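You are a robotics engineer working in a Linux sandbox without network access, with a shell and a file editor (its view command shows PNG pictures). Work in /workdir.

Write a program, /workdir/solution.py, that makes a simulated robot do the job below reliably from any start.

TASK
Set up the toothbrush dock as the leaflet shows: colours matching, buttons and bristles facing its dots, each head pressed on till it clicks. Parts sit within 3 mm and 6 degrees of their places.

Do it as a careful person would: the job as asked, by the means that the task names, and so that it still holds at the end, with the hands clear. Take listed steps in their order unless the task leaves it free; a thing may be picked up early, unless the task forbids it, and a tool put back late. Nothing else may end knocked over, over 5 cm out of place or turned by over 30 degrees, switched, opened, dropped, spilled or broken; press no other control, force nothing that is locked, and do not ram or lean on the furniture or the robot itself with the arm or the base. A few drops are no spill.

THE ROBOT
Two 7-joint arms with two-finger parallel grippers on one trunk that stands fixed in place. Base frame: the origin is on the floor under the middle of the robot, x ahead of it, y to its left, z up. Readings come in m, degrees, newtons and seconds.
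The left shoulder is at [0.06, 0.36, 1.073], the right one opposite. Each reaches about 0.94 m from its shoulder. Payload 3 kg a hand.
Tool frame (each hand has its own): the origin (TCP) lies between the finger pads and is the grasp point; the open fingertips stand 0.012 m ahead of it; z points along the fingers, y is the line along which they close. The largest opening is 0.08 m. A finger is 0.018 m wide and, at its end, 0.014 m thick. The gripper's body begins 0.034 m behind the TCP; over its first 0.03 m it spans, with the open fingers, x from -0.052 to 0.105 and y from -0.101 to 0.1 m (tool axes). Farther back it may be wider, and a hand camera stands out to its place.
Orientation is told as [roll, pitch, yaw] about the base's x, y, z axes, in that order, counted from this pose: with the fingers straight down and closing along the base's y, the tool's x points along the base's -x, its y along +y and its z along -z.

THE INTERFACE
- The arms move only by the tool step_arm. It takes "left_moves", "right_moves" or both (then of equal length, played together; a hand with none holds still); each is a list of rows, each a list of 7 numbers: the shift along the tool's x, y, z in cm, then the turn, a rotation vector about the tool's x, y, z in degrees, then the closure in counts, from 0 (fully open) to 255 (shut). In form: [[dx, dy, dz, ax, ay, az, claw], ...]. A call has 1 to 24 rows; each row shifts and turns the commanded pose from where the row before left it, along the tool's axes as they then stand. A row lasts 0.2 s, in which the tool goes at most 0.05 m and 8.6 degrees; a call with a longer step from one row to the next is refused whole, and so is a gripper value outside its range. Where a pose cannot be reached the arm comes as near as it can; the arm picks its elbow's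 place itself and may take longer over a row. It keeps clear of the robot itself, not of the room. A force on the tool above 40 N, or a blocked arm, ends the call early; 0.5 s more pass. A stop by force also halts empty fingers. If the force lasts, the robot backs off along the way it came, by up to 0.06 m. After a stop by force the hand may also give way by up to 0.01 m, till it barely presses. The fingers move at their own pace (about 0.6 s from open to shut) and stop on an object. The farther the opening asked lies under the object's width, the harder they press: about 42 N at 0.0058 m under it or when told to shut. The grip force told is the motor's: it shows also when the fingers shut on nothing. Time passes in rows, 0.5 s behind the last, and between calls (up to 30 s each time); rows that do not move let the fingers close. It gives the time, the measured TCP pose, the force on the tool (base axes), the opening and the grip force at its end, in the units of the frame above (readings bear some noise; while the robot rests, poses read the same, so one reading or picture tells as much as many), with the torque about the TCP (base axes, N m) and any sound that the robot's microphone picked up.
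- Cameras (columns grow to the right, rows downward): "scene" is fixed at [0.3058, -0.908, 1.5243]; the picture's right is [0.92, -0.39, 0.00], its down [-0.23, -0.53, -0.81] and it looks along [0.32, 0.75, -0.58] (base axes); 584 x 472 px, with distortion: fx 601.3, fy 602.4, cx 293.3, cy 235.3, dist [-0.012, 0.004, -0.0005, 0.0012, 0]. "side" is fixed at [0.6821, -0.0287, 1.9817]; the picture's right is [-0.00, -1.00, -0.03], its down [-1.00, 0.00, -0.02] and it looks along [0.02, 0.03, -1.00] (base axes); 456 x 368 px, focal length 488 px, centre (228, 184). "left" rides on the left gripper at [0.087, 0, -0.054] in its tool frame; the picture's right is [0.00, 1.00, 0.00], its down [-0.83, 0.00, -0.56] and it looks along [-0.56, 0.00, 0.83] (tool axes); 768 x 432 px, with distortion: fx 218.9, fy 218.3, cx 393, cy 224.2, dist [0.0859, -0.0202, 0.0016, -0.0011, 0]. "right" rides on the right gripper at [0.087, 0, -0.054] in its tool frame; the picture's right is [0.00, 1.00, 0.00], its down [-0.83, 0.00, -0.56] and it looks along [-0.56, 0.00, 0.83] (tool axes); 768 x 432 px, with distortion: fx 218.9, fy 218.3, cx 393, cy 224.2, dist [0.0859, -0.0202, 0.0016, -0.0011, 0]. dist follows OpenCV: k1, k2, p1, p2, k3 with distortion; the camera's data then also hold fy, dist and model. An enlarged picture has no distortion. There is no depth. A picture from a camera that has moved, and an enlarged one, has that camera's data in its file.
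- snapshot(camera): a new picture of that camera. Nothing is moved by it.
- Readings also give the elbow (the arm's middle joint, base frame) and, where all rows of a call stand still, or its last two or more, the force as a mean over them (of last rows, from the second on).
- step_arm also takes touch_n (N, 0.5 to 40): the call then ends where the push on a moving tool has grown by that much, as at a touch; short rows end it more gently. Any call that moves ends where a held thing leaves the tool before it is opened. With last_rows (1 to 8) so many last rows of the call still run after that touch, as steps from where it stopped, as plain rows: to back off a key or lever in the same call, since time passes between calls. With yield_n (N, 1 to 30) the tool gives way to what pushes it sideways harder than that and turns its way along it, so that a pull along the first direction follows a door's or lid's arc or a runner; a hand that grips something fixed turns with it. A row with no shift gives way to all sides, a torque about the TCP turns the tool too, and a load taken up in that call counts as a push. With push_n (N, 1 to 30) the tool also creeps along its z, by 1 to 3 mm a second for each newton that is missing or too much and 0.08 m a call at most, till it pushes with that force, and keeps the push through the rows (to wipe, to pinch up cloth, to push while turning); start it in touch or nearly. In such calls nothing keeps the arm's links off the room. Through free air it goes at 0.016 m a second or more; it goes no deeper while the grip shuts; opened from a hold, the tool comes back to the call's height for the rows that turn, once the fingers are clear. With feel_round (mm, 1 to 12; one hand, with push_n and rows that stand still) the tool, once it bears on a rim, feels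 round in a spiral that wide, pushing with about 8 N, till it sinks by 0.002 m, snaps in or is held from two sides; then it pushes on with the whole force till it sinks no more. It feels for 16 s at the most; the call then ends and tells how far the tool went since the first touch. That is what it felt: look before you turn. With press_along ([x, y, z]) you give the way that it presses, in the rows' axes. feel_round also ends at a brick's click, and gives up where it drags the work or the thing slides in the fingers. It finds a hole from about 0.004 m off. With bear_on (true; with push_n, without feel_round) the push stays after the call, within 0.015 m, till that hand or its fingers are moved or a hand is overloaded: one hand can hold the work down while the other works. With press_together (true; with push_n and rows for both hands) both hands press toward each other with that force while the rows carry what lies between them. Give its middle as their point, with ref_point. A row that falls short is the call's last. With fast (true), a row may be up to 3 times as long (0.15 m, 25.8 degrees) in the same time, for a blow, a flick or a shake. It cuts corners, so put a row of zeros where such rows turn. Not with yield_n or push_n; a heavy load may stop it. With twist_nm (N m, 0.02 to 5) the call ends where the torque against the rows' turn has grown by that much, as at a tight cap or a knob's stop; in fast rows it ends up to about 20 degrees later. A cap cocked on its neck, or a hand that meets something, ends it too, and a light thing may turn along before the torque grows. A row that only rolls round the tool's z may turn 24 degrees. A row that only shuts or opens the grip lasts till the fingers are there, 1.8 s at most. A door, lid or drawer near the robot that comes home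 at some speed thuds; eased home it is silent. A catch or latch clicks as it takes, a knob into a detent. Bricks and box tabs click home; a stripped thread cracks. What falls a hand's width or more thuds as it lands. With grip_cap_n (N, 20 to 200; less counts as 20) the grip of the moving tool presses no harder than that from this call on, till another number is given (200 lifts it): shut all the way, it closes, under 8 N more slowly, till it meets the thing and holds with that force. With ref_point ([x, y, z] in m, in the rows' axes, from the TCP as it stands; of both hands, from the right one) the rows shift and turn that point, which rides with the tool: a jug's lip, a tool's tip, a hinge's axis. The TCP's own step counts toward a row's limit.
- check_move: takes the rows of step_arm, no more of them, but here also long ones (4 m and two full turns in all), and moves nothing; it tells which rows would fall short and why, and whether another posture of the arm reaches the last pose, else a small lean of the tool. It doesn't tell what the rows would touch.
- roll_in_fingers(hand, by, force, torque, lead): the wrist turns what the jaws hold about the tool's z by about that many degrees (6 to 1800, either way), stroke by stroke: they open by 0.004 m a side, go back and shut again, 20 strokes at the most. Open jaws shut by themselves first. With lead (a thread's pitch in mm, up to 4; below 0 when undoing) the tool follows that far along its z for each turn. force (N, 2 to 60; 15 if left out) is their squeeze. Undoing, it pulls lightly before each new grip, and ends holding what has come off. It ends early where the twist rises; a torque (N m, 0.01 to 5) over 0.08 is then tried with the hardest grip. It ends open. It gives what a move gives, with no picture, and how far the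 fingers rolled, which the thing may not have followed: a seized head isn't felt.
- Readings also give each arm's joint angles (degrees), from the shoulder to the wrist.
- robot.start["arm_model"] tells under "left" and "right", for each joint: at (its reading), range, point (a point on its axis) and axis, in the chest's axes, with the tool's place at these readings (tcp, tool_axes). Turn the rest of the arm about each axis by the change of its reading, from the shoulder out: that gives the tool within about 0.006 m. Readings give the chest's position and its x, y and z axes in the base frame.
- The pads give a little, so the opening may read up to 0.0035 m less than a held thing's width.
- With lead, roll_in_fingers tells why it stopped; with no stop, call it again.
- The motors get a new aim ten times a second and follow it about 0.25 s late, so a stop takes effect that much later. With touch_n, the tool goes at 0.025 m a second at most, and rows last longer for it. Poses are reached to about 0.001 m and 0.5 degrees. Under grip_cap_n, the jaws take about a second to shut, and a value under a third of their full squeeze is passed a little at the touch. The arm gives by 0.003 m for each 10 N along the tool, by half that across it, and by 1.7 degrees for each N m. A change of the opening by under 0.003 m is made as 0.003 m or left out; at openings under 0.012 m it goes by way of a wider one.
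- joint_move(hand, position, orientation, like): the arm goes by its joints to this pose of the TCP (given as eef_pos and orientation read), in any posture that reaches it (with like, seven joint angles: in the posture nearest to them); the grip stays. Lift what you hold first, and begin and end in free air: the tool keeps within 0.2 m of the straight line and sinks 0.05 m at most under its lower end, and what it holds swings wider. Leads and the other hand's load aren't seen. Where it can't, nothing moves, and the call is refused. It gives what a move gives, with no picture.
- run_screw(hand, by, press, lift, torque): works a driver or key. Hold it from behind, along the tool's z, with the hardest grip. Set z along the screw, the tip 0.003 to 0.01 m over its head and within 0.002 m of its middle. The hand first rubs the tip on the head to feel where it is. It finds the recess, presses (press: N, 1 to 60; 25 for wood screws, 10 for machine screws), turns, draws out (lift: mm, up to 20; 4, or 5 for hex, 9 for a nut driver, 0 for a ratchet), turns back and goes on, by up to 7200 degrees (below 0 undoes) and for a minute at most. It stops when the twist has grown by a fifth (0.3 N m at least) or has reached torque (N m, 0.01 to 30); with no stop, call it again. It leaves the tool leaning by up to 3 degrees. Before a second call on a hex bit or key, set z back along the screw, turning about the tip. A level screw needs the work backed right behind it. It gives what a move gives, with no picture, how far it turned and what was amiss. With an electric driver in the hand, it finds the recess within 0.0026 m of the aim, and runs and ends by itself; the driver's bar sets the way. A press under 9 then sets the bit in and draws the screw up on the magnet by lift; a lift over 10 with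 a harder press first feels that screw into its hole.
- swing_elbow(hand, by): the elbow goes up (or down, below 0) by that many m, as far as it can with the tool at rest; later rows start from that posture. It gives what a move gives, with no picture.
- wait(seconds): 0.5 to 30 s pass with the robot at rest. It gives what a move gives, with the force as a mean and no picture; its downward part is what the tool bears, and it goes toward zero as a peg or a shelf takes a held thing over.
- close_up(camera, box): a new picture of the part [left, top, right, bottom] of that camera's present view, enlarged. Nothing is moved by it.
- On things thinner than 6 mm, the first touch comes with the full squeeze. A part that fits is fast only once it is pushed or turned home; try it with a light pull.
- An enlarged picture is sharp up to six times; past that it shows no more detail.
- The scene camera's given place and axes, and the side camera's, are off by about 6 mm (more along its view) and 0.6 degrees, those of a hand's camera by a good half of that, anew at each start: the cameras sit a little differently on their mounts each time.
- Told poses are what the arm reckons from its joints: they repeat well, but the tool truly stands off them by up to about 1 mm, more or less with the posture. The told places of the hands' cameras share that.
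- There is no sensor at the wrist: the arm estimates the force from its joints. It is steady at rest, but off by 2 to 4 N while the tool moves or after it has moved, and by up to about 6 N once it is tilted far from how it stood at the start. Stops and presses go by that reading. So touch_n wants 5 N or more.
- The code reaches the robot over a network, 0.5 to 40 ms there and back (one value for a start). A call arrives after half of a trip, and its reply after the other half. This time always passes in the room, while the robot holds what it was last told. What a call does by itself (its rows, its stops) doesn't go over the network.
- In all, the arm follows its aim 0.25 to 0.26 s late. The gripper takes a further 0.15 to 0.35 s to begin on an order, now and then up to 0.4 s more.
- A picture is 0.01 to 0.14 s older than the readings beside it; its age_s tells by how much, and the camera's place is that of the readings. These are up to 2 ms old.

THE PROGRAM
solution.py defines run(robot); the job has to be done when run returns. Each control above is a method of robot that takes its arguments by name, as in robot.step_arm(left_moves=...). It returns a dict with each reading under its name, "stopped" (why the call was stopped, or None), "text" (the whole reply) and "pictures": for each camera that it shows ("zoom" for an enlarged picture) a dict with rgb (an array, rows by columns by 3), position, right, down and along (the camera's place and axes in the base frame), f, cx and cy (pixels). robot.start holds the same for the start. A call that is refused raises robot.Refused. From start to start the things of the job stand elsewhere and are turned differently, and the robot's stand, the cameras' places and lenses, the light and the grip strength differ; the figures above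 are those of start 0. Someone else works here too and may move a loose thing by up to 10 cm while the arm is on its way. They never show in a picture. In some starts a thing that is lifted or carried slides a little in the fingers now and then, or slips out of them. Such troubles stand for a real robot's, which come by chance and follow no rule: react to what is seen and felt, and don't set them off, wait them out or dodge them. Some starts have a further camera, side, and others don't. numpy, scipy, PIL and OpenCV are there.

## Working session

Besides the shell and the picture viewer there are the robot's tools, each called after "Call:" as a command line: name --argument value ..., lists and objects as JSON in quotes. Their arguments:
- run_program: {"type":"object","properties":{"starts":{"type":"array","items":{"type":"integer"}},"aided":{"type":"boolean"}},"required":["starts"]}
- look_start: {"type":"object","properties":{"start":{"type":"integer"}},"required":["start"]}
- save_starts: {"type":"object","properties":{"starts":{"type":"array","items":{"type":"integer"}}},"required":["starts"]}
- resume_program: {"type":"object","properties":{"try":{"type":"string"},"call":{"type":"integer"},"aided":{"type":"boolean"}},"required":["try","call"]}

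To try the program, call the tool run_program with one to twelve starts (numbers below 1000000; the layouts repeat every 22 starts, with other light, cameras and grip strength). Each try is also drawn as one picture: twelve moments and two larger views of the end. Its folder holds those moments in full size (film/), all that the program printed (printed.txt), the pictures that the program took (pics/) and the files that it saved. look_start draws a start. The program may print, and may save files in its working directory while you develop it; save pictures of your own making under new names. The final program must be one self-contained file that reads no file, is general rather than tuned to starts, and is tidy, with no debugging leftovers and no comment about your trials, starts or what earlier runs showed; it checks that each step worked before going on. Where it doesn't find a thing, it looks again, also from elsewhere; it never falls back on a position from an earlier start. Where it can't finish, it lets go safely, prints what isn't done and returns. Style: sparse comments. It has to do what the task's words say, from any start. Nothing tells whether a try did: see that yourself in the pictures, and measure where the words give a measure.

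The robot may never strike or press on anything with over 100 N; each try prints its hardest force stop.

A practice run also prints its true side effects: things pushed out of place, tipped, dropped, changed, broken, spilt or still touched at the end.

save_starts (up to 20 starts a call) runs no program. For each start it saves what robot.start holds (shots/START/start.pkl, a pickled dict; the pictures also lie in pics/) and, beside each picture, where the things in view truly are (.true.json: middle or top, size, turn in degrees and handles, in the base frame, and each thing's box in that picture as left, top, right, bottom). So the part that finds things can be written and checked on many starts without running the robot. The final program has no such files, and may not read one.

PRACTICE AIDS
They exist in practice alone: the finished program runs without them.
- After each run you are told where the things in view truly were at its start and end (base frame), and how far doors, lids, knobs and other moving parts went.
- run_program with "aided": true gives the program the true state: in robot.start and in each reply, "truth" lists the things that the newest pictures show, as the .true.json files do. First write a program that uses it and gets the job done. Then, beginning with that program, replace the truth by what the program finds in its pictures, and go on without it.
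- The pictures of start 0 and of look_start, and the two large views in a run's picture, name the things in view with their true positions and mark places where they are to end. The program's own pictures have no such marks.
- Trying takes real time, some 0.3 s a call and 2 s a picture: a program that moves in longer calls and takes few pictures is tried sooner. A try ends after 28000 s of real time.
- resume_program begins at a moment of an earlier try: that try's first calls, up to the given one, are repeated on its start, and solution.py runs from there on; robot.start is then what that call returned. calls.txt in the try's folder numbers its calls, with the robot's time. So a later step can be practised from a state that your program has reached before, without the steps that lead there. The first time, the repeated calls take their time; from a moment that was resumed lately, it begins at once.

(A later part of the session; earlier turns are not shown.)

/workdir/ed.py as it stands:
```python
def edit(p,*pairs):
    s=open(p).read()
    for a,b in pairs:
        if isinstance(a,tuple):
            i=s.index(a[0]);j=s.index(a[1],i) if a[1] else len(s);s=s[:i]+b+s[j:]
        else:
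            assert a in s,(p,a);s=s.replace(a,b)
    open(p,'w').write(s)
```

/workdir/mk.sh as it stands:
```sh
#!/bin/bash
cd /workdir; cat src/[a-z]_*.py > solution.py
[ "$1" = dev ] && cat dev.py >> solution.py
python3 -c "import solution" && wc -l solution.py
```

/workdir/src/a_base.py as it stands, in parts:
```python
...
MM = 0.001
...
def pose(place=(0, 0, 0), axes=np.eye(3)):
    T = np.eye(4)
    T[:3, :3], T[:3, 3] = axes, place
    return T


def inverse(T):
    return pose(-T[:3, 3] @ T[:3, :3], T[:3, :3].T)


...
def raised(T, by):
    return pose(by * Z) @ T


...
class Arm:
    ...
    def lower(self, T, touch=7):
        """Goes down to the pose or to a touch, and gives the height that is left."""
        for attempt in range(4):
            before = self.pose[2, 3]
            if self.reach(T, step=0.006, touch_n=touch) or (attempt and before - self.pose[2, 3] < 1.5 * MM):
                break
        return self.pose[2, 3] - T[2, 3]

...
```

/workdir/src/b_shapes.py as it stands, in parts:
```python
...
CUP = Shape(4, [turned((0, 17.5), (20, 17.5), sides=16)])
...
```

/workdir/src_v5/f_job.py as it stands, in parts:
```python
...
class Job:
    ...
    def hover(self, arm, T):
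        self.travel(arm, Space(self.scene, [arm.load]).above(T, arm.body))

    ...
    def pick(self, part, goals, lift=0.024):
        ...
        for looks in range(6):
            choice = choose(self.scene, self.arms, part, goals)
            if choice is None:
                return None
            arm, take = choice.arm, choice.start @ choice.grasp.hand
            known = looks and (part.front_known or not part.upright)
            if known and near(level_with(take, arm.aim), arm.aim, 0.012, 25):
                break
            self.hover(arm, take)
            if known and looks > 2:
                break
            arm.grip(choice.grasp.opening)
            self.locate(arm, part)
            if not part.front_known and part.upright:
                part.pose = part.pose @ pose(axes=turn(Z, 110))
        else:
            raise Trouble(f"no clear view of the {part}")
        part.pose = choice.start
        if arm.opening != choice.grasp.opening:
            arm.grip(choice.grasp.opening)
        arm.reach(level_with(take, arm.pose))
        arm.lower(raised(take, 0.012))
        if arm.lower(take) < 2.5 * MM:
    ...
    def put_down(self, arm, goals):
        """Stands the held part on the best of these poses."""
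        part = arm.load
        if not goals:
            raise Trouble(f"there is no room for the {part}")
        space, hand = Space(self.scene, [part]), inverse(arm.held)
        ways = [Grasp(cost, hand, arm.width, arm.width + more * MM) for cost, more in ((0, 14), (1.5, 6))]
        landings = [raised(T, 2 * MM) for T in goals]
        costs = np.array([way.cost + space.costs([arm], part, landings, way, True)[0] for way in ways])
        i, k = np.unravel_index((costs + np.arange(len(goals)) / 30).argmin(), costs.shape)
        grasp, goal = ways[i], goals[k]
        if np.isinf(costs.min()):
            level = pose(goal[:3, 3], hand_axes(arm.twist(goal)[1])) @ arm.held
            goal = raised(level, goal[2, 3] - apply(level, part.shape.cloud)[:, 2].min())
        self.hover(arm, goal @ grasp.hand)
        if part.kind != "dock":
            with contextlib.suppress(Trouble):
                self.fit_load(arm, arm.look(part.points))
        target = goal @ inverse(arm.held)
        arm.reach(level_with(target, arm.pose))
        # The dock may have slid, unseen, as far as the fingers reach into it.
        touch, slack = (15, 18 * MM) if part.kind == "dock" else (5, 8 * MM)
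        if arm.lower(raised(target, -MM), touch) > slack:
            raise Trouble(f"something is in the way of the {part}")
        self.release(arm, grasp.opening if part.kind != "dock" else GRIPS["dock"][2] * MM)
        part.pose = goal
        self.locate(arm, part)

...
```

```bash
cd /workdir && grep -h "^\[[0-9]\] *REPLY\|^\[1[0-2]\] *REPLY" runs/045_*/log.txt | head; python3 - <<'E'
from ed import edit
edit('src/f_job.py',
('''        if arm.lower(raised(target, -MM), touch) > slack:
            raise''','''        left = arm.lower(raised(target, -MM), touch)
        if left > slack:
            if part.kind != "dock":
                # Either the spot is taken or the part hangs lower than it seemed.
                self.scene.fixtures.append((CUP, pose(goal[:3, 3])))
                arm.held = inverse(arm.pose) @ raised(part.pose, -left)
            raise'''),
('''            self.hover(arm, take)
            if known and looks > 2:
''','''            try:
                self.hover(arm, take)
            except Trouble:
                part.failed_grasps.append(take)
                raise
            if known and looks > 2:
'''))
E
./mk.sh dev; awk 'length>120' src/*.py; for r in 436 413; do grep -A14 -m1 SURVEY runs/045_start$r/log.txt | cut -c1-70 | tail -13 | awk '{printf "%s %s %s | ", $2,$3,$(NF-1)}'; echo; done
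```

```text
1738 solution.py
pink handle t0.0 | green handle t0.1 | orange handle t0.1 | blue ring t0.0 | pink ring t0.0 | green ring t0.0 | orange ring t0.0 | head None t0.2 | head None t0.2 | head None t0.4 | head None t0.6 | timer None t0.0 | choose dock take | 
pink handle t0.0 | green handle t0.1 | orange handle t0.0 | blue ring t0.0 | pink ring t0.0 | green ring t0.0 | orange ring t0.0 | head None t0.3 | head None t0.3 | head None t0.3 | head None t0.5 | timer None t0.0 | choose dock h18 | 
```

Call:
run_program --starts '[500,501,502,503,504,505,506,507,508,509,510,511]'

```text
start 500: the program ran to its end; ended at 659 s after 373 calls; force stops 0; side effects: none; picture: runs/046_start500/film.png
truly, at the start (base frame, m): toothbrush dock middle [0.784, -0.007, 0.755], turned -18.0 degrees; blue toothbrush handle middle [0.775, 0.324, 0.82], turned -76.0 degrees; blue marker ring middle [0.668, -0.321, 0.75], turned 55.0 degrees; pink toothbrush handle middle [0.671, 0.232, 0.82], turned -141.0 degrees; pink marker ring middle [0.751, -0.31, 0.75], turned -43.0 degrees; green toothbrush handle middle [0.754, 0.216, 0.82], turned -91.0 degrees; green marker ring middle [0.704, -0.219, 0.75], turned -87.0 degrees; orange toothbrush handle middle [0.692, 0.34, 0.82], turned -51.0 degrees; orange marker ring middle [0.776, -0.256, 0.75], turned 91.0 degrees; sand timer middle [0.848, 0.253, 0.791], turned -101.0 degrees; brush head middle [0.822, -0.211, 0.792], turned -107.0 degrees; brush head middle [0.825, -0.26, 0.792], turned -72.0 degrees; brush head middle [0.828, -0.309, 0.792], turned -52.0 degrees; brush head middle [0.83, -0.355, 0.792], turned -97.0 degrees; handle tray middle [0.765, 0.27, 0.753], turned -101.0 degrees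; brush head tray middle [0.768, -0.287, 0.753], turned -87.0 degrees
truly, at the end (base frame, m): toothbrush dock middle [0.67, -0.001, 0.755], turned 90.0 degrees; blue toothbrush handle middle [0.663, -0.096, 0.822], turned 90.0 degrees; blue marker ring middle [0.663, -0.097, 0.87], turned 77.0 degrees; pink toothbrush handle middle [0.663, -0.049, 0.822], turned 89.0 degrees; pink marker ring middle [0.663, -0.049, 0.87], turned -23.0 degrees; green toothbrush handle middle [0.664, -0.001, 0.822], turned 89.0 degrees; green marker ring middle [0.663, -0.001, 0.87], turned -67.0 degrees; orange toothbrush handle middle [0.664, 0.048, 0.822], turned 90.0 degrees; orange marker ring middle [0.664, 0.048, 0.87], turned 110.0 degrees; sand timer middle [0.664, 0.095, 0.793], turned -131.0 degrees; brush head middle [0.666, 0.048, 0.917], turned 89.0 degrees; brush head middle [0.666, -0.001, 0.917], turned 89.0 degrees; brush head middle [0.665, -0.049, 0.917], turned 89.0 degrees; brush head middle [0.665, -0.096, 0.917], turned 89.0 degrees
The dock is set up.
calls 373 pics 71 real 1111 cpu 61 elbows (0.357, 4) (-0.374, 31)

start 501: the program ran to its end; ended at 749 s after 412 calls; force stops 0; side effects: none; picture: runs/046_start501/film.png
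truly, at the start (base frame, m): toothbrush dock middle [0.68, -0.132, 0.755], turned 108.0 degrees; blue toothbrush handle middle [0.786, 0.197, 0.82], turned -62.0 degrees; blue marker ring middle [0.717, -0.41, 0.75], turned 31.0 degrees; pink toothbrush handle middle [0.708, 0.082, 0.82], turned -127.0 degrees; pink marker ring middle [0.736, -0.49, 0.75], turned 141.0 degrees; green toothbrush handle middle [0.793, 0.087, 0.82], turned -77.0 degrees; green marker ring middle [0.68, -0.373, 0.75], turned -88.0 degrees; orange toothbrush handle middle [0.701, 0.191, 0.82], turned -37.0 degrees; orange marker ring middle [0.651, -0.538, 0.75], turned 35.0 degrees; sand timer middle [0.874, 0.147, 0.791], turned -87.0 degrees; brush head middle [0.798, -0.367, 0.792], turned -108.0 degrees; brush head middle [0.8, -0.417, 0.792], turned -73.0 degrees; brush head middle [0.802, -0.465, 0.792], turned -53.0 degrees; brush head middle [0.804, -0.512, 0.792], turned -98.0 degrees
truly, at the end (base frame, m): toothbrush dock middle [0.689, -0.115, 0.755], turned 45.0 degrees; blue toothbrush handle middle [0.616, -0.178, 0.822], turned 44.0 degrees; blue marker ring middle [0.616, -0.178, 0.87], turned 58.0 degrees; pink toothbrush handle middle [0.65, -0.144, 0.822], turned 46.0 degrees; pink marker ring middle [0.65, -0.144, 0.87], turned 162.0 degrees; green toothbrush handle middle [0.684, -0.111, 0.822], turned 45.0 degrees; green marker ring middle [0.684, -0.111, 0.87], turned -62.0 degrees; orange toothbrush handle middle [0.718, -0.077, 0.822], turned 47.0 degrees; orange marker ring middle [0.719, -0.077, 0.87], turned 119.0 degrees; sand timer middle [0.752, -0.043, 0.793], turned -162.0 degrees; brush head middle [0.72, -0.078, 0.918], turned 46.0 degrees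; brush head middle [0.685, -0.112, 0.917], turned 46.0 degrees; brush head middle [0.652, -0.145, 0.917], turned 46.0 degrees; brush head middle [0.617, -0.179, 0.917], turned 45.0 degrees
Trouble: the blue ring is not where it was.
The dock is set up.
calls 412 pics 79 real 1197 cpu 75 elbows (0.379, 8) (-0.403, 72)

start 502: the program ran to its end; ended at 668 s after 375 calls; force stops 0; side effects: none; picture: runs/046_start502/film.png
truly, at the start (base frame, m): toothbrush dock middle [0.682, -0.063, 0.755], turned -173.0 degrees; blue toothbrush handle middle [0.745, 0.35, 0.82], turned -61.0 degrees; blue marker ring middle [0.727, -0.319, 0.75], turned -125.0 degrees; pink toothbrush handle middle [0.668, 0.235, 0.82], turned -126.0 degrees; pink marker ring middle [0.662, -0.364, 0.75], turned 138.0 degrees; green toothbrush handle middle [0.753, 0.24, 0.82], turned -76.0 degrees; green marker ring middle [0.664, -0.269, 0.75], turned -92.0 degrees; orange toothbrush handle middle [0.661, 0.345, 0.82], turned -36.0 degrees; orange marker ring middle [0.609, -0.34, 0.75], turned 77.0 degrees; sand timer middle [0.834, 0.301, 0.791], turned -86.0 degrees; brush head middle [0.783, -0.272, 0.792], turned -112.0 degrees; brush head middle [0.781, -0.321, 0.792], turned -77.0 degrees; brush head middle [0.78, -0.369, 0.792], turned -57.0 degrees; brush head middle [0.778, -0.416, 0.792], turned -102.0 degrees; brush head tray middle [0.722, -0.343, 0.753], turned -92.0 degrees; clothes airer middle [0.5, 0.95, 0.649], turned -90.0 degrees
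truly, at the end (base frame, m): toothbrush dock middle [0.63, -0.031, 0.755], turned 90.0 degrees; blue toothbrush handle middle [0.623, -0.127, 0.822], turned 91.0 degrees; blue marker ring middle [0.623, -0.127, 0.87], turned -139.0 degrees; pink toothbrush handle middle [0.623, -0.079, 0.822], turned 89.0 degrees; pink marker ring middle [0.623, -0.079, 0.87], turned 174.0 degrees; green toothbrush handle middle [0.623, -0.031, 0.822], turned 89.0 degrees; green marker ring middle [0.623, -0.031, 0.87], turned -70.0 degrees; orange toothbrush handle middle [0.623, 0.017, 0.822], turned 89.0 degrees; orange marker ring middle [0.624, 0.017, 0.87], turned 116.0 degrees; sand timer middle [0.624, 0.065, 0.793], turned -117.0 degrees; brush head middle [0.625, 0.017, 0.917], turned 90.0 degrees; brush head middle [0.625, -0.031, 0.918], turned 90.0 degrees; brush head middle [0.625, -0.079, 0.917], turned 89.0 degrees; brush head middle [0.625, -0.127, 0.917], turned 90.0 degrees; brush head tray middle [0.722, -0.343, 0.753], turned -92.0 degrees
The dock is set up.
calls 375 pics 70 real 1159 cpu 72 elbows (0.393, 8) (-0.388, 37)

start 503: the program ran to its end; ended at 694 s after 389 calls; force stops 0; side effects: none; picture: runs/046_start503/film.png
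truly, at the start (base frame, m): toothbrush dock middle [0.741, 0.035, 0.755], turned -14.0 degrees; blue toothbrush handle middle [0.754, 0.39, 0.82], turned -60.0 degrees; blue marker ring middle [0.747, -0.393, 0.75], turned 57.0 degrees; pink toothbrush handle middle [0.679, 0.273, 0.82], turned -125.0 degrees; pink marker ring middle [0.853, -0.371, 0.75], turned -158.0 degrees; green toothbrush handle middle [0.764, 0.281, 0.82], turned -75.0 degrees; green marker ring middle [0.692, -0.224, 0.75], turned -88.0 degrees; orange toothbrush handle middle [0.669, 0.383, 0.82], turned -35.0 degrees; orange marker ring middle [0.732, -0.336, 0.75], turned 18.0 degrees; sand timer middle [0.844, 0.343, 0.791], turned -85.0 degrees; brush head middle [0.81, -0.219, 0.792], turned -108.0 degrees; brush head middle [0.812, -0.268, 0.792], turned -73.0 degrees; brush head middle [0.814, -0.316, 0.792], turned -53.0 degrees; brush head middle [0.815, -0.363, 0.792], turned -98.0 degrees; brush head tray middle [0.754, -0.294, 0.753], turned -88.0 degrees
truly, at the end (base frame, m): toothbrush dock middle [0.681, 0.02, 0.755], turned 90.0 degrees; blue toothbrush handle middle [0.674, -0.077, 0.822], turned 89.0 degrees; blue marker ring middle [0.675, -0.077, 0.87], turned 89.0 degrees; pink toothbrush handle middle [0.674, -0.029, 0.822], turned 89.0 degrees; pink marker ring middle [0.674, -0.029, 0.87], turned -130.0 degrees; green toothbrush handle middle [0.675, 0.02, 0.822], turned 88.0 degrees; green marker ring middle [0.674, 0.019, 0.87], turned -70.0 degrees; orange toothbrush handle middle [0.675, 0.068, 0.822], turned 90.0 degrees; orange marker ring middle [0.676, 0.068, 0.87], turned 45.0 degrees; sand timer middle [0.675, 0.116, 0.793], turned -116.0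 degrees; brush head middle [0.677, 0.068, 0.918], turned 90.0 degrees; brush head middle [0.676, -0.029, 0.918], turned 90.0 degrees; brush head middle [0.676, -0.077, 0.917], turned 90.0 degrees; brush head middle [0.676, 0.02, 0.917], turned 90.0 degrees
The dock is set up.
calls 389 pics 74 real 1162 cpu 69 elbows (0.38, 5) (-0.416, 34)

start 504: the program ran to its end; ended at 660 s after 379 calls; force stops 0; side effects: none; picture: runs/046_start504/film.png
truly, at the start (base frame, m): toothbrush dock middle [0.682, 0.064, 0.755], turned -137.0 degrees; blue toothbrush handle middle [0.727, 0.423, 0.82], turned -70.0 degrees; blue marker ring middle [0.654, -0.239, 0.75], turned 57.0 degrees; pink toothbrush handle middle [0.633, 0.32, 0.82], turned -135.0 degrees; pink marker ring middle [0.691, -0.285, 0.75], turned 0.0 degrees; green toothbrush handle middle [0.718, 0.314, 0.82], turned -85.0 degrees; green marker ring middle [0.646, -0.169, 0.75], turned -94.0 degrees; orange toothbrush handle middle [0.642, 0.43, 0.82], turned -45.0 degrees; orange marker ring middle [0.594, -0.251, 0.75], turned 3.0 degrees; sand timer middle [0.807, 0.362, 0.791], turned -95.0 degrees; brush head middle [0.765, -0.176, 0.792], turned -114.0 degrees; brush head middle [0.761, -0.225, 0.792], turned -79.0 degrees; brush head middle [0.758, -0.273, 0.792], turned -59.0 degrees; brush head middle [0.755, -0.32, 0.792], turned -104.0 degrees; brush head tray middle [0.702, -0.245, 0.753], turned -94.0 degrees; handle tray middle [0.723, 0.368, 0.753], turned -95.0 degrees
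truly, at the end (base frame, m): toothbrush dock middle [0.65, 0.06, 0.755], turned 90.0 degrees; blue toothbrush handle middle [0.645, -0.036, 0.822], turned 89.0 degrees; blue marker ring middle [0.645, -0.036, 0.87], turned 67.0 degrees; pink toothbrush handle middle [0.645, 0.012, 0.822], turned 90.0 degrees; pink marker ring middle [0.645, 0.012, 0.87], turned 61.0 degrees; green toothbrush handle middle [0.644, 0.06, 0.822], turned 90.0 degrees; green marker ring middle [0.644, 0.06, 0.87], turned -104.0 degrees; orange toothbrush handle middle [0.644, 0.108, 0.822], turned 91.0 degrees; orange marker ring middle [0.644, 0.109, 0.87], turned 34.0 degrees; sand timer middle [0.644, 0.156, 0.793], turned -124.0 degrees; brush head middle [0.646, 0.108, 0.918], turned 90.0 degrees; brush head middle [0.646, 0.06, 0.918], turned 90.0 degrees; brush head middle [0.647, 0.012, 0.917], turned 90.0 degrees; brush head middle [0.647, -0.036, 0.917], turned 90.0 degrees; handle tray middle [0.723, 0.368, 0.753], turned -95.0 degrees; brush head tray middle [0.702, -0.245, 0.753], turned -94.0 degrees
The dock is set up.
calls 379 pics 73 real 1127 cpu 67 elbows (0.366, 367) (-0.416, 31)

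start 505: the program ran to its end; ended at 682 s after 387 calls; force stops 0; side effects: none; picture: runs/046_start505/film.png
truly, at the start (base frame, m): toothbrush dock middle [0.729, -0.15, 0.755], turned 169.0 degrees; blue toothbrush handle middle [0.721, 0.236, 0.82], turned -64.0 degrees; blue marker ring middle [0.599, -0.492, 0.75], turned 36.0 degrees; pink toothbrush handle middle [0.638, 0.124, 0.82], turned -129.0 degrees; pink marker ring middle [0.705, -0.411, 0.75], turned -173.0 degrees; green toothbrush handle middle [0.723, 0.126, 0.82], turned -79.0 degrees; green marker ring middle [0.644, -0.363, 0.75], turned -89.0 degrees; orange toothbrush handle middle [0.636, 0.234, 0.82], turned -39.0 degrees; orange marker ring middle [0.7, -0.479, 0.75], turned 11.0 degrees; sand timer middle [0.807, 0.182, 0.791], turned -89.0 degrees; brush head middle [0.762, -0.36, 0.792], turned -109.0 degrees; brush head middle [0.763, -0.409, 0.792], turned -74.0 degrees; brush head middle [0.764, -0.458, 0.792], turned -54.0 degrees; brush head middle [0.765, -0.504, 0.792], turned -99.0 degrees; brush head tray middle [0.705, -0.434, 0.753], turned -89.0 degrees; clothes airer middle [0.5, 0.85, 0.649], turned -90.0 degrees
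truly, at the end (base frame, m): toothbrush dock middle [0.659, -0.093, 0.755], turned 60.0 degrees; blue toothbrush handle middle [0.605, -0.173, 0.822], turned 60.0 degrees; blue marker ring middle [0.606, -0.173, 0.87], turned 67.0 degrees; pink toothbrush handle middle [0.629, -0.131, 0.822], turned 59.0 degrees; pink marker ring middle [0.629, -0.131, 0.87], turned -148.0 degrees; green toothbrush handle middle [0.653, -0.089, 0.822], turned 60.0 degrees; green marker ring middle [0.654, -0.089, 0.87], turned -61.0 degrees; orange toothbrush handle middle [0.677, -0.048, 0.822], turned 60.0 degrees; orange marker ring middle [0.677, -0.048, 0.87], turned 55.0 degrees; sand timer middle [0.701, -0.006, 0.793], turned -140.0 degrees; brush head middle [0.679, -0.049, 0.918], turned 60.0 degrees; brush head middle [0.655, -0.09, 0.917], turned 60.0 degrees; brush head middle [0.631, -0.132, 0.917], turned 59.0 degrees; brush head middle [0.607, -0.174, 0.917], turned 60.0 degrees; brush head tray middle [0.705, -0.433, 0.753], turned -89.0 degrees
The dock is set up.
calls 387 pics 71 real 1161 cpu 69 elbows (0.377, 7) (-0.414, 69)

start 506: the program ran to its end; ended at 836 s after 431 calls; force stops 0; side effects: none; picture: runs/046_start506/film.png
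truly, at the start (base frame, m): toothbrush dock middle [0.784, 0.01, 0.755], turned -137.0 degrees; blue toothbrush handle middle [0.793, 0.382, 0.82], turned -77.0 degrees; blue marker ring middle [0.724, -0.294, 0.75], turned 139.0 degrees; pink toothbrush handle middle [0.688, 0.292, 0.82], turned -142.0 degrees; pink marker ring middle [0.747, -0.434, 0.744], turned 116.0 degrees; green toothbrush handle middle [0.771, 0.275, 0.82], turned -92.0 degrees; green marker ring middle [0.705, -0.218, 0.75], turned -90.0 degrees; orange toothbrush handle middle [0.71, 0.399, 0.82], turned -52.0 degrees; orange marker ring middle [0.65, -0.355, 0.75], turned -144.0 degrees; sand timer middle [0.865, 0.312, 0.791], turned -102.0 degrees; brush head middle [0.823, -0.218, 0.792], turned -110.0 degrees; brush head middle [0.823, -0.267, 0.792], turned -75.0 degrees; brush head middle [0.823, -0.315, 0.792], turned -55.0 degrees; brush head middle [0.823, -0.362, 0.792], turned -100.0 degrees; brush head tray middle [0.765, -0.29, 0.753], turned -90.0 degrees; clothes airer middle [0.55, 1.0, 0.649], turned -90.0 degrees
truly, at the end (base frame, m): toothbrush dock middle [0.681, 0.02, 0.755], turned 90.0 degrees; blue toothbrush handle middle [0.673, -0.076, 0.822], turned 90.0 degrees; blue marker ring middle [0.673, -0.075, 0.87], turned -173.0 degrees; pink toothbrush handle middle [0.674, -0.028, 0.822], turned 89.0 degrees; pink marker ring middle [0.674, -0.028, 0.87], turned 146.0 degrees; green toothbrush handle middle [0.674, 0.02, 0.822], turned 89.0 degrees; green marker ring middle [0.674, 0.02, 0.87], turned -70.0 degrees; orange toothbrush handle middle [0.675, 0.068, 0.822], turned 90.0 degrees; orange marker ring middle [0.675, 0.069, 0.87], turned -106.0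 degrees; sand timer middle [0.676, 0.116, 0.793], turned -131.0 degrees; brush head middle [0.676, 0.068, 0.918], turned 90.0 degrees; brush head middle [0.676, 0.02, 0.918], turned 90.0 degrees; brush head middle [0.676, -0.028, 0.917], turned 90.0 degrees; brush head middle [0.675, -0.076, 0.917], turned 89.0 degrees
Trouble: the dock was not gripped.
Trouble: the dock was not gripped.
The dock is set up.
calls 431 pics 88 real 1366 cpu 129 elbows (0.404, 5) (-0.412, 33)

start 507: the program ran to its end; ended at 660 s after 370 calls; force stops 0; side effects: none; picture: runs/046_start507/film.png
truly, at the start (base frame, m): toothbrush dock middle [0.697, -0.126, 0.755], turned 16.0 degrees; blue toothbrush handle middle [0.74, 0.194, 0.82], turned -67.0 degrees; blue marker ring middle [0.71, -0.481, 0.75], turned 109.0 degrees; pink toothbrush handle middle [0.65, 0.088, 0.82], turned -132.0 degrees; pink marker ring middle [0.706, -0.363, 0.75], turned -172.0 degrees; green toothbrush handle middle [0.735, 0.084, 0.82], turned -82.0 degrees; green marker ring middle [0.656, -0.312, 0.75], turned -90.0 degrees; orange toothbrush handle middle [0.655, 0.198, 0.82], turned -42.0 degrees; orange marker ring middle [0.717, -0.42, 0.75], turned 117.0 degrees; sand timer middle [0.822, 0.135, 0.791], turned -92.0 degrees; brush head middle [0.775, -0.312, 0.792], turned -110.0 degrees; brush head middle [0.774, -0.361, 0.792], turned -75.0 degrees; brush head middle [0.774, -0.409, 0.792], turned -55.0 degrees; brush head middle [0.774, -0.456, 0.792], turned -100.0 degrees; brush head tray middle [0.716, -0.384, 0.753], turned -90.0 degrees; clothes airer middle [0.5, 0.9, 0.649], turned -90.0 degrees
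truly, at the end (base frame, m): toothbrush dock middle [0.669, -0.114, 0.755], turned 45.0 degrees; blue toothbrush handle middle [0.597, -0.178, 0.822], turned 45.0 degrees; blue marker ring middle [0.596, -0.178, 0.87], turned 126.0 degrees; pink toothbrush handle middle [0.631, -0.144, 0.822], turned 45.0 degrees; pink marker ring middle [0.632, -0.144, 0.87], turned -147.0 degrees; green toothbrush handle middle [0.665, -0.11, 0.822], turned 44.0 degrees; green marker ring middle [0.665, -0.11, 0.87], turned -100.0 degrees; orange toothbrush handle middle [0.698, -0.075, 0.822], turned 44.0 degrees; orange marker ring middle [0.698, -0.075, 0.87], turned 139.0 degrees; sand timer middle [0.732, -0.041, 0.793], turned -157.0 degrees; brush head middle [0.699, -0.076, 0.917], turned 45.0 degrees; brush head middle [0.667, -0.111, 0.917], turned 45.0 degrees; brush head middle [0.633, -0.145, 0.917], turned 45.0 degrees; brush head middle [0.598, -0.179, 0.917], turned 45.0 degrees; brush head tray middle [0.716, -0.384, 0.753], turned -90.0 degrees
The dock is set up.
calls 370 pics 70 real 1115 cpu 73 elbows (0.378, 7) (-0.374, 35)

start 508: the program ran to its end; ended at 715 s after 399 calls; force stops 0; side effects: none; picture: runs/046_start508/film.png
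truly, at the start (base frame, m): toothbrush dock middle [0.756, -0.027, 0.755], turned -53.0 degrees; blue toothbrush handle middle [0.773, 0.374, 0.82], turned -82.0 degrees; blue marker ring middle [0.772, -0.29, 0.75], turned 131.0 degrees; pink toothbrush handle middle [0.659, 0.294, 0.82], turned -147.0 degrees; pink marker ring middle [0.749, -0.43, 0.744], turned -136.0 degrees; green toothbrush handle middle [0.74, 0.269, 0.82], turned -97.0 degrees; green marker ring middle [0.705, -0.218, 0.75], turned -90.0 degrees; orange toothbrush handle middle [0.691, 0.399, 0.82], turned -57.0 degrees; orange marker ring middle [0.645, -0.337, 0.75], turned -81.0 degrees; sand timer middle [0.837, 0.296, 0.791], turned -107.0 degrees; brush head middle [0.823, -0.218, 0.792], turned -110.0 degrees; brush head middle [0.823, -0.267, 0.792], turned -75.0 degrees; brush head middle [0.823, -0.315, 0.792], turned -55.0 degrees; brush head middle [0.823, -0.362, 0.792], turned -100.0 degrees; brush head tray middle [0.765, -0.29, 0.753], turned -90.0 degrees; handle tray middle [0.756, 0.321, 0.753], turned -107.0 degrees
truly, at the end (base frame, m): toothbrush dock middle [0.681, 0.02, 0.755], turned 90.0 degrees; blue toothbrush handle middle [0.674, -0.076, 0.822], turned 90.0 degrees; blue marker ring middle [0.674, -0.076, 0.87], turned 101.0 degrees; pink toothbrush handle middle [0.674, -0.028, 0.822], turned 89.0 degrees; pink marker ring middle [0.674, -0.028, 0.87], turned -106.0 degrees; green toothbrush handle middle [0.675, 0.02, 0.822], turned 88.0 degrees; green marker ring middle [0.675, 0.019, 0.87], turned -68.0 degrees; orange toothbrush handle middle [0.675, 0.068, 0.822], turned 89.0 degrees; orange marker ring middle [0.675, 0.068, 0.87], turned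 -49.0 degrees; sand timer middle [0.675, 0.116, 0.793], turned -138.0 degrees; brush head middle [0.677, 0.068, 0.917], turned 90.0 degrees; brush head middle [0.677, 0.02, 0.918], turned 90.0 degrees; brush head middle [0.676, -0.028, 0.918], turned 90.0 degrees; brush head middle [0.676, -0.076, 0.917], turned 90.0 degrees
Trouble: the dock is not where it was.
The dock is set up.
calls 399 pics 77 real 1201 cpu 88 elbows (0.361, 4) (-0.391, 31)

start 509: the program ran to its end; ended at 641 s after 362 calls; force stops 0; side effects: none; picture: runs/046_start509/film.png
truly, at the start (base frame, m): toothbrush dock middle [0.683, 0.009, 0.755], turned -134.0 degrees; blue toothbrush handle middle [0.703, 0.39, 0.82], turned -50.0 degrees; blue marker ring middle [0.698, -0.3, 0.75], turned 118.0 degrees; pink toothbrush handle middle [0.649, 0.262, 0.82], turned -115.0 degrees; pink marker ring middle [0.704, -0.365, 0.75], turned 11.0 degrees; green toothbrush handle middle [0.731, 0.284, 0.82], turned -65.0 degrees; green marker ring middle [0.64, -0.208, 0.75], turned -91.0 degrees; orange toothbrush handle middle [0.621, 0.369, 0.82], turned -25.0 degrees; orange marker ring middle [0.647, -0.433, 0.744], turned -93.0 degrees; sand timer middle [0.8, 0.359, 0.791], turned -75.0 degrees; brush head middle [0.758, -0.21, 0.792], turned -111.0 degrees; brush head middle [0.757, -0.259, 0.792], turned -76.0 degrees; brush head middle [0.757, -0.308, 0.792], turned -56.0 degrees; brush head middle [0.755, -0.354, 0.792], turned -101.0 degrees; handle tray middle [0.717, 0.337, 0.753], turned -75.0 degrees; brush head tray middle [0.699, -0.281, 0.753], turned -91.0 degrees
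truly, at the end (base frame, m): toothbrush dock middle [0.67, 0.01, 0.755], turned 90.0 degrees; blue toothbrush handle middle [0.664, -0.086, 0.822], turned 90.0 degrees; blue marker ring middle [0.664, -0.086, 0.87], turned 139.0 degrees; pink toothbrush handle middle [0.665, -0.038, 0.822], turned 88.0 degrees; pink marker ring middle [0.665, -0.037, 0.87], turned 39.0 degrees; green toothbrush handle middle [0.665, 0.011, 0.822], turned 90.0 degrees; green marker ring middle [0.665, 0.01, 0.87], turned -69.0 degrees; orange toothbrush handle middle [0.664, 0.058, 0.822], turned 89.0 degrees; orange marker ring middle [0.663, 0.058, 0.87], turned -52.0 degrees; sand timer middle [0.665, 0.106, 0.793], turned -105.0 degrees; brush head middle [0.665, 0.058, 0.917], turned 90.0 degrees; brush head middle [0.666, 0.011, 0.918], turned 90.0 degrees; brush head middle [0.667, -0.038, 0.917], turned 90.0 degrees; brush head middle [0.667, -0.086, 0.917], turned 91.0 degrees; brush head tray middle [0.698, -0.281, 0.753], turned -91.0 degrees; handle tray middle [0.717, 0.337, 0.753], turned -75.0 degrees
The dock is set up.
calls 362 pics 70 real 1135 cpu 69 elbows (0.38, 347) (-0.435, 31)

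start 510: the program ran to its end; ended at 691 s after 380 calls; force stops 0; side effects: none; picture: runs/046_start510/film.png
truly, at the start (base frame, m): toothbrush dock middle [0.734, -0.036, 0.755], turned -111.0 degrees; blue toothbrush handle middle [0.753, 0.31, 0.82], turned -55.0 degrees; blue marker ring middle [0.749, -0.423, 0.75], turned -143.0 degrees; pink toothbrush handle middle [0.689, 0.186, 0.82], turned -120.0 degrees; pink marker ring middle [0.655, -0.393, 0.75], turned -106.0 degrees; green toothbrush handle middle [0.773, 0.202, 0.82], turned -70.0 degrees; green marker ring middle [0.686, -0.273, 0.75], turned -88.0 degrees; orange toothbrush handle middle [0.669, 0.295, 0.82], turned -30.0 degrees; orange marker ring middle [0.729, -0.329, 0.75], turned -84.0 degrees; sand timer middle [0.846, 0.271, 0.791], turned -80.0 degrees; brush head middle [0.804, -0.267, 0.792], turned -108.0 degrees; brush head middle [0.806, -0.316, 0.792], turned -73.0 degrees; brush head middle [0.808, -0.365, 0.792], turned -53.0 degrees; brush head middle [0.81, -0.411, 0.792], turned -98.0 degrees; handle tray middle [0.763, 0.256, 0.753], turned -80.0 degrees
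truly, at the end (base frame, m): toothbrush dock middle [0.662, -0.029, 0.755], turned 90.0 degrees; blue toothbrush handle middle [0.655, -0.126, 0.822], turned 89.0 degrees; blue marker ring middle [0.655, -0.126, 0.87], turned -103.0 degrees; pink toothbrush handle middle [0.655, -0.078, 0.822], turned 89.0 degrees; pink marker ring middle [0.656, -0.078, 0.87], turned -73.0 degrees; green toothbrush handle middle [0.655, -0.03, 0.822], turned 88.0 degrees; green marker ring middle [0.655, -0.03, 0.87], turned -68.0 degrees; orange toothbrush handle middle [0.656, 0.018, 0.822], turned 89.0 degrees; orange marker ring middle [0.656, 0.018, 0.87], turned -55.0 degrees; sand timer middle [0.657, 0.067, 0.793], turned -110.0 degrees; brush head middle [0.657, 0.018, 0.917], turned 90.0 degrees; brush head middle [0.657, -0.03, 0.918], turned 90.0 degrees; brush head middle [0.657, -0.078, 0.919], turned 90.0 degrees; brush head middle [0.657, -0.126, 0.918], turned 90.0 degrees
The dock is set up.
calls 380 pics 72 real 1163 cpu 65 elbows (0.359, 7) (-0.403, 34)

start 511: the program ran to its end; ended at 800 s after 425 calls; force stops 0; side effects: none; picture: runs/046_start511/film.png
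truly, at the start (base frame, m): toothbrush dock middle [0.782, 0.06, 0.755], turned -162.0 degrees; blue toothbrush handle middle [0.773, 0.385, 0.82], turned -71.0 degrees; blue marker ring middle [0.649, -0.315, 0.75], turned 9.0 degrees; pink toothbrush handle middle [0.677, 0.284, 0.82], turned -136.0 degrees; pink marker ring middle [0.64, -0.253, 0.75], turned -168.0 degrees; green toothbrush handle middle [0.762, 0.276, 0.82], turned -86.0 degrees; green marker ring middle [0.671, -0.165, 0.75], turned -90.0 degrees; orange toothbrush handle middle [0.688, 0.394, 0.82], turned -46.0 degrees; orange marker ring middle [0.739, -0.274, 0.75], turned 27.0 degrees; sand timer middle [0.852, 0.322, 0.791], turned -96.0 degrees; brush head middle [0.79, -0.164, 0.792], turned -110.0 degrees; brush head middle [0.79, -0.214, 0.792], turned -75.0 degrees; brush head middle [0.79, -0.262, 0.792], turned -55.0 degrees; brush head middle [0.789, -0.309, 0.792], turned -100.0 degrees; brush head tray middle [0.731, -0.237, 0.753], turned -90.0 degrees; handle tray middle [0.767, 0.33, 0.753], turned -96.0 degrees
truly, at the end (base frame, m): toothbrush dock middle [0.671, 0.05, 0.755], turned 90.0 degrees; blue toothbrush handle middle [0.664, -0.045, 0.822], turned 89.0 degrees; blue marker ring middle [0.664, -0.045, 0.87], turned 28.0 degrees; pink toothbrush handle middle [0.664, 0.003, 0.822], turned 89.0 degrees; pink marker ring middle [0.664, 0.003, 0.87], turned -141.0 degrees; green toothbrush handle middle [0.665, 0.051, 0.822], turned 88.0 degrees; green marker ring middle [0.664, 0.051, 0.87], turned -75.0 degrees; orange toothbrush handle middle [0.665, 0.099, 0.822], turned 88.0 degrees; orange marker ring middle [0.664, 0.099, 0.87], turned 68.0 degrees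; sand timer middle [0.665, 0.146, 0.793], turned -126.0 degrees; brush head middle [0.667, 0.099, 0.917], turned 90.0 degrees; brush head middle [0.666, 0.051, 0.917], turned 90.0 degrees; brush head middle [0.666, 0.003, 0.917], turned 90.0 degrees; brush head middle [0.665, -0.045, 0.917], turned 90.0 degrees
Trouble: the dock slipped out.
Trouble: the head slipped out.
The dock is set up.
calls 425 pics 84 real 1317 cpu 116 elbows (0.371, 96) (-0.432, 31)
```

```bash
cd /workdir && ls && wc -l src/*.py && cat mk.sh lg.sh && ./lg.sh 046_start506 30 110
```

```text
cal0.py
data.py
dev.py
e1.py
e2.py
e3.py
ed.py
final_v1.py
final_v2.py
lg.sh
lib0.py
log.txt
m1.py
mk.sh
mkresume.py
mont.py
mounts.pkl
off.py
pics
resume58.py
runs
shots
solution.py
src
src_old
src_v2
src_v3
src_v4
src_v5
stage.py
start0
t1.py
t10.py
t11.py
t12.py
t13.py
t14.py
t15.py
t16.py
t17.py
t18.py
t18b.py
t19.py
t2.py
t20.py
t21.py
t22.py
t23.py
t24.py
t25.py
t26.py
t27.py
t28.py
t29.py
t3.py
t30.py
t31.py
t32.py
t33.py
t34.py
t35.py
t36.py
t37.py
t38.py
t39.py
t4.py
t40.py
t41.py
t5.py
t6.py
t7.py
t8.py
t9.py
th.txt
tune.py
vis0.py
  251 src/a_base.py
  123 src/b_shapes.py
  256 src/c_vision.py
  310 src/d_scene.py
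  215 src/e_plan.py
  462 src/f_job.py
 1617 total
#!/bin/bash
cd /workdir; cat src/[a-z]_*.py > solution.py
[ "$1" = dev ] && cat dev.py >> solution.py
python3 -c "import solution" && wc -l solution.py
#!/bin/bash
# lg.sh run from to
grep -v "^\[[0-9]*\]     [a-z]* \(handle\|ring\)\|^\[[0-9]*\]     \(head\|timer\)\|truth.*\(tray\|tub\)\|follow off" runs/$1/log.txt | awk -F'[][]' -v a=${2:-0} -v b=${3:-99999} '$2>=a && $2<=b' | cut -c1-${4:-170}
[30] calib right 0.7388 0.93/0.00 0.92/0.00 0.69/0.00 0.73/0.00 0.94/0.00 0.96/0.00 0.74/0.00 0.70/0.00
[32]   elbow right [25.5, -31.3, -25.9] -> [17.4, -29.6, -18.6] [-0.016, -0.412, 1.3859] [ 0.3  0.1 -0.1] 0.1
[39]   elbow left [3.3, 32.8, 28.8] -> [10.8, 30.9, 19.7] [0.2799, 0.29, 1.304] [-0.2  0.2  0. ] 0.1
[43] calib left 0.7394 1.00/0.00 0.98/0.00 0.99/0.00 0.97/0.00 1.00/0.00 0.96/0.00 0.99/0.00 0.97/0.00
[43] SURVEY table 0.7391 front 0.562 dock [788.0, 6.7, 769.1] h133.4 t0.0 fixtures 2 [[-1.38, -1.67, 1.39, -0.03, 0.25, -0.51], [1.57, -1.77, 7.88, -0.19, -0.02, -0.27]]
[43]   choose dock left cost 2.0 open 34 tilt 12 in-part 180 take h-47 put h180  0.2s
[45]   grip 34 -> 33.7
[46]   locate dock 0.80/0.00 [788.4, 5.5, 769.1] h133.5 t0.0 moved [ 0.4 -1.2  0. ] 0.1 True
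[46]   choose dock left cost 1.6 open 34 tilt 12 in-part 180 take h-47 put h180  0.1s
[48]   lower [ 0.4 -0.   0.1] 0.2 F [-1.4 -0.2  0.5]
[49]    REPLY step_arm {'touch_n': 7} stopped in row 3 (left hand): TOUCH | 
[50]    REPLY step_arm {'touch_n': 7} stopped in row 2 (left hand): TOUCH | 
[50]   lower [ 0.2  0.1 12. ] 0.3 F [ 0.   0.8 -0.2]
[50] TROUBLE the dock was not gripped
[52]   grip 80 -> 79.4
[65]   elbow right [-0.3, 26.0, -21.2] -> [-0.3, 26.0, -21.2] [0.2669, -0.391, 1.323] [0.  0.1 0. ] 0.0
[67] SURVEY table 0.7391 front 0.562 dock [787.2, 6.7, 769.1] h132.8 t0.0 fixtures 2 [[-1.38, -1.67, 1.39, -0.03, 0.25, -0.51], [1.57, -1.77, 7.88, -0.19, -0.02, -0.27]]
[67]   choose dock left cost 3.7 open 34 tilt 12 in-part 180 take h-47 put h180  0.0s
[71]   grip 34 -> 34.1
[72]   locate dock 0.74/0.00 [788.1, 5.2, 769.1] h133.4 t0.0 moved [ 0.8 -1.5  0. ] 0.6 True
[72]   choose dock left cost 3.2 open 34 tilt 12 in-part 180 take h-47 put h180  0.0s
[74]   lower [-0.4  0.   0.1] 0.2 F [-1.  -1.4  1.8]
[75]    REPLY step_arm {'touch_n': 7} stopped in row 2 (left hand): TOUCH | 
[76]    REPLY step_arm {'touch_n': 7} stopped in row 2 (left hand): TOUCH | 
[76]   lower [ 0.   0.3 11.8] 0.2 F [-1.2  1.2  1.4]
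[76] TROUBLE the dock was not gripped
[78]   grip 80 -> 79.4
[91] SURVEY table 0.7391 front 0.562 dock [786.9, 6.8, 769.1] h132.7 t0.0 fixtures 2 [[-1.38, -1.67, 1.39, -0.03, 0.25, -0.51], [1.57, -1.77, 7.88, -0.19, -0.02, -0.27]]
[91]   choose dock right cost 4.4 open 34 tilt 0 in-part -0 take h133 put h-0  0.0s
[94]   grip 34 -> 33.7
[95]   locate dock 0.81/0.00 [788.6, 5.7, 769.1] h132.7 t0.0 moved [ 1.7 -1.1 -0. ] 0.1 True
[95]   choose dock right cost 3.7 open 34 tilt 12 in-part -0 take h133 put h-0  0.0s
[97]   lower [-0.4 -0.2  0. ] 0.3 F [-0.8 -0.1  0. ]
[98]   lower [-0.3  0.2 -0.8] 0.1 F [-0.5 -0.3 -1.1]
[99]   grip 0 -> 29.0
[104]   lower [1.  0.8 8. ] 0.6 F [-2.6 -1.3  2.9]
[105]   grip 34 -> 34.3
[107]   locate dock 0.85/0.00 [673.8, 20.7, 769.1] h-0.3 t0.0 moved [ 1.8  0.7 -0. ] 0.3 True
[107] INSTALL handle 0 clock None
[107]   choose blue handle left cost 2.3 open 34 tilt 0 in-part -170 take h10 put h-170  0.3s
[110]   elbow right [21.6, -30.8, -22.5] -> [8.8, -28.9, -10.8] [-0.0179, -0.3879, 1.3891] [0.5 0.7 0.4] 0.1
```

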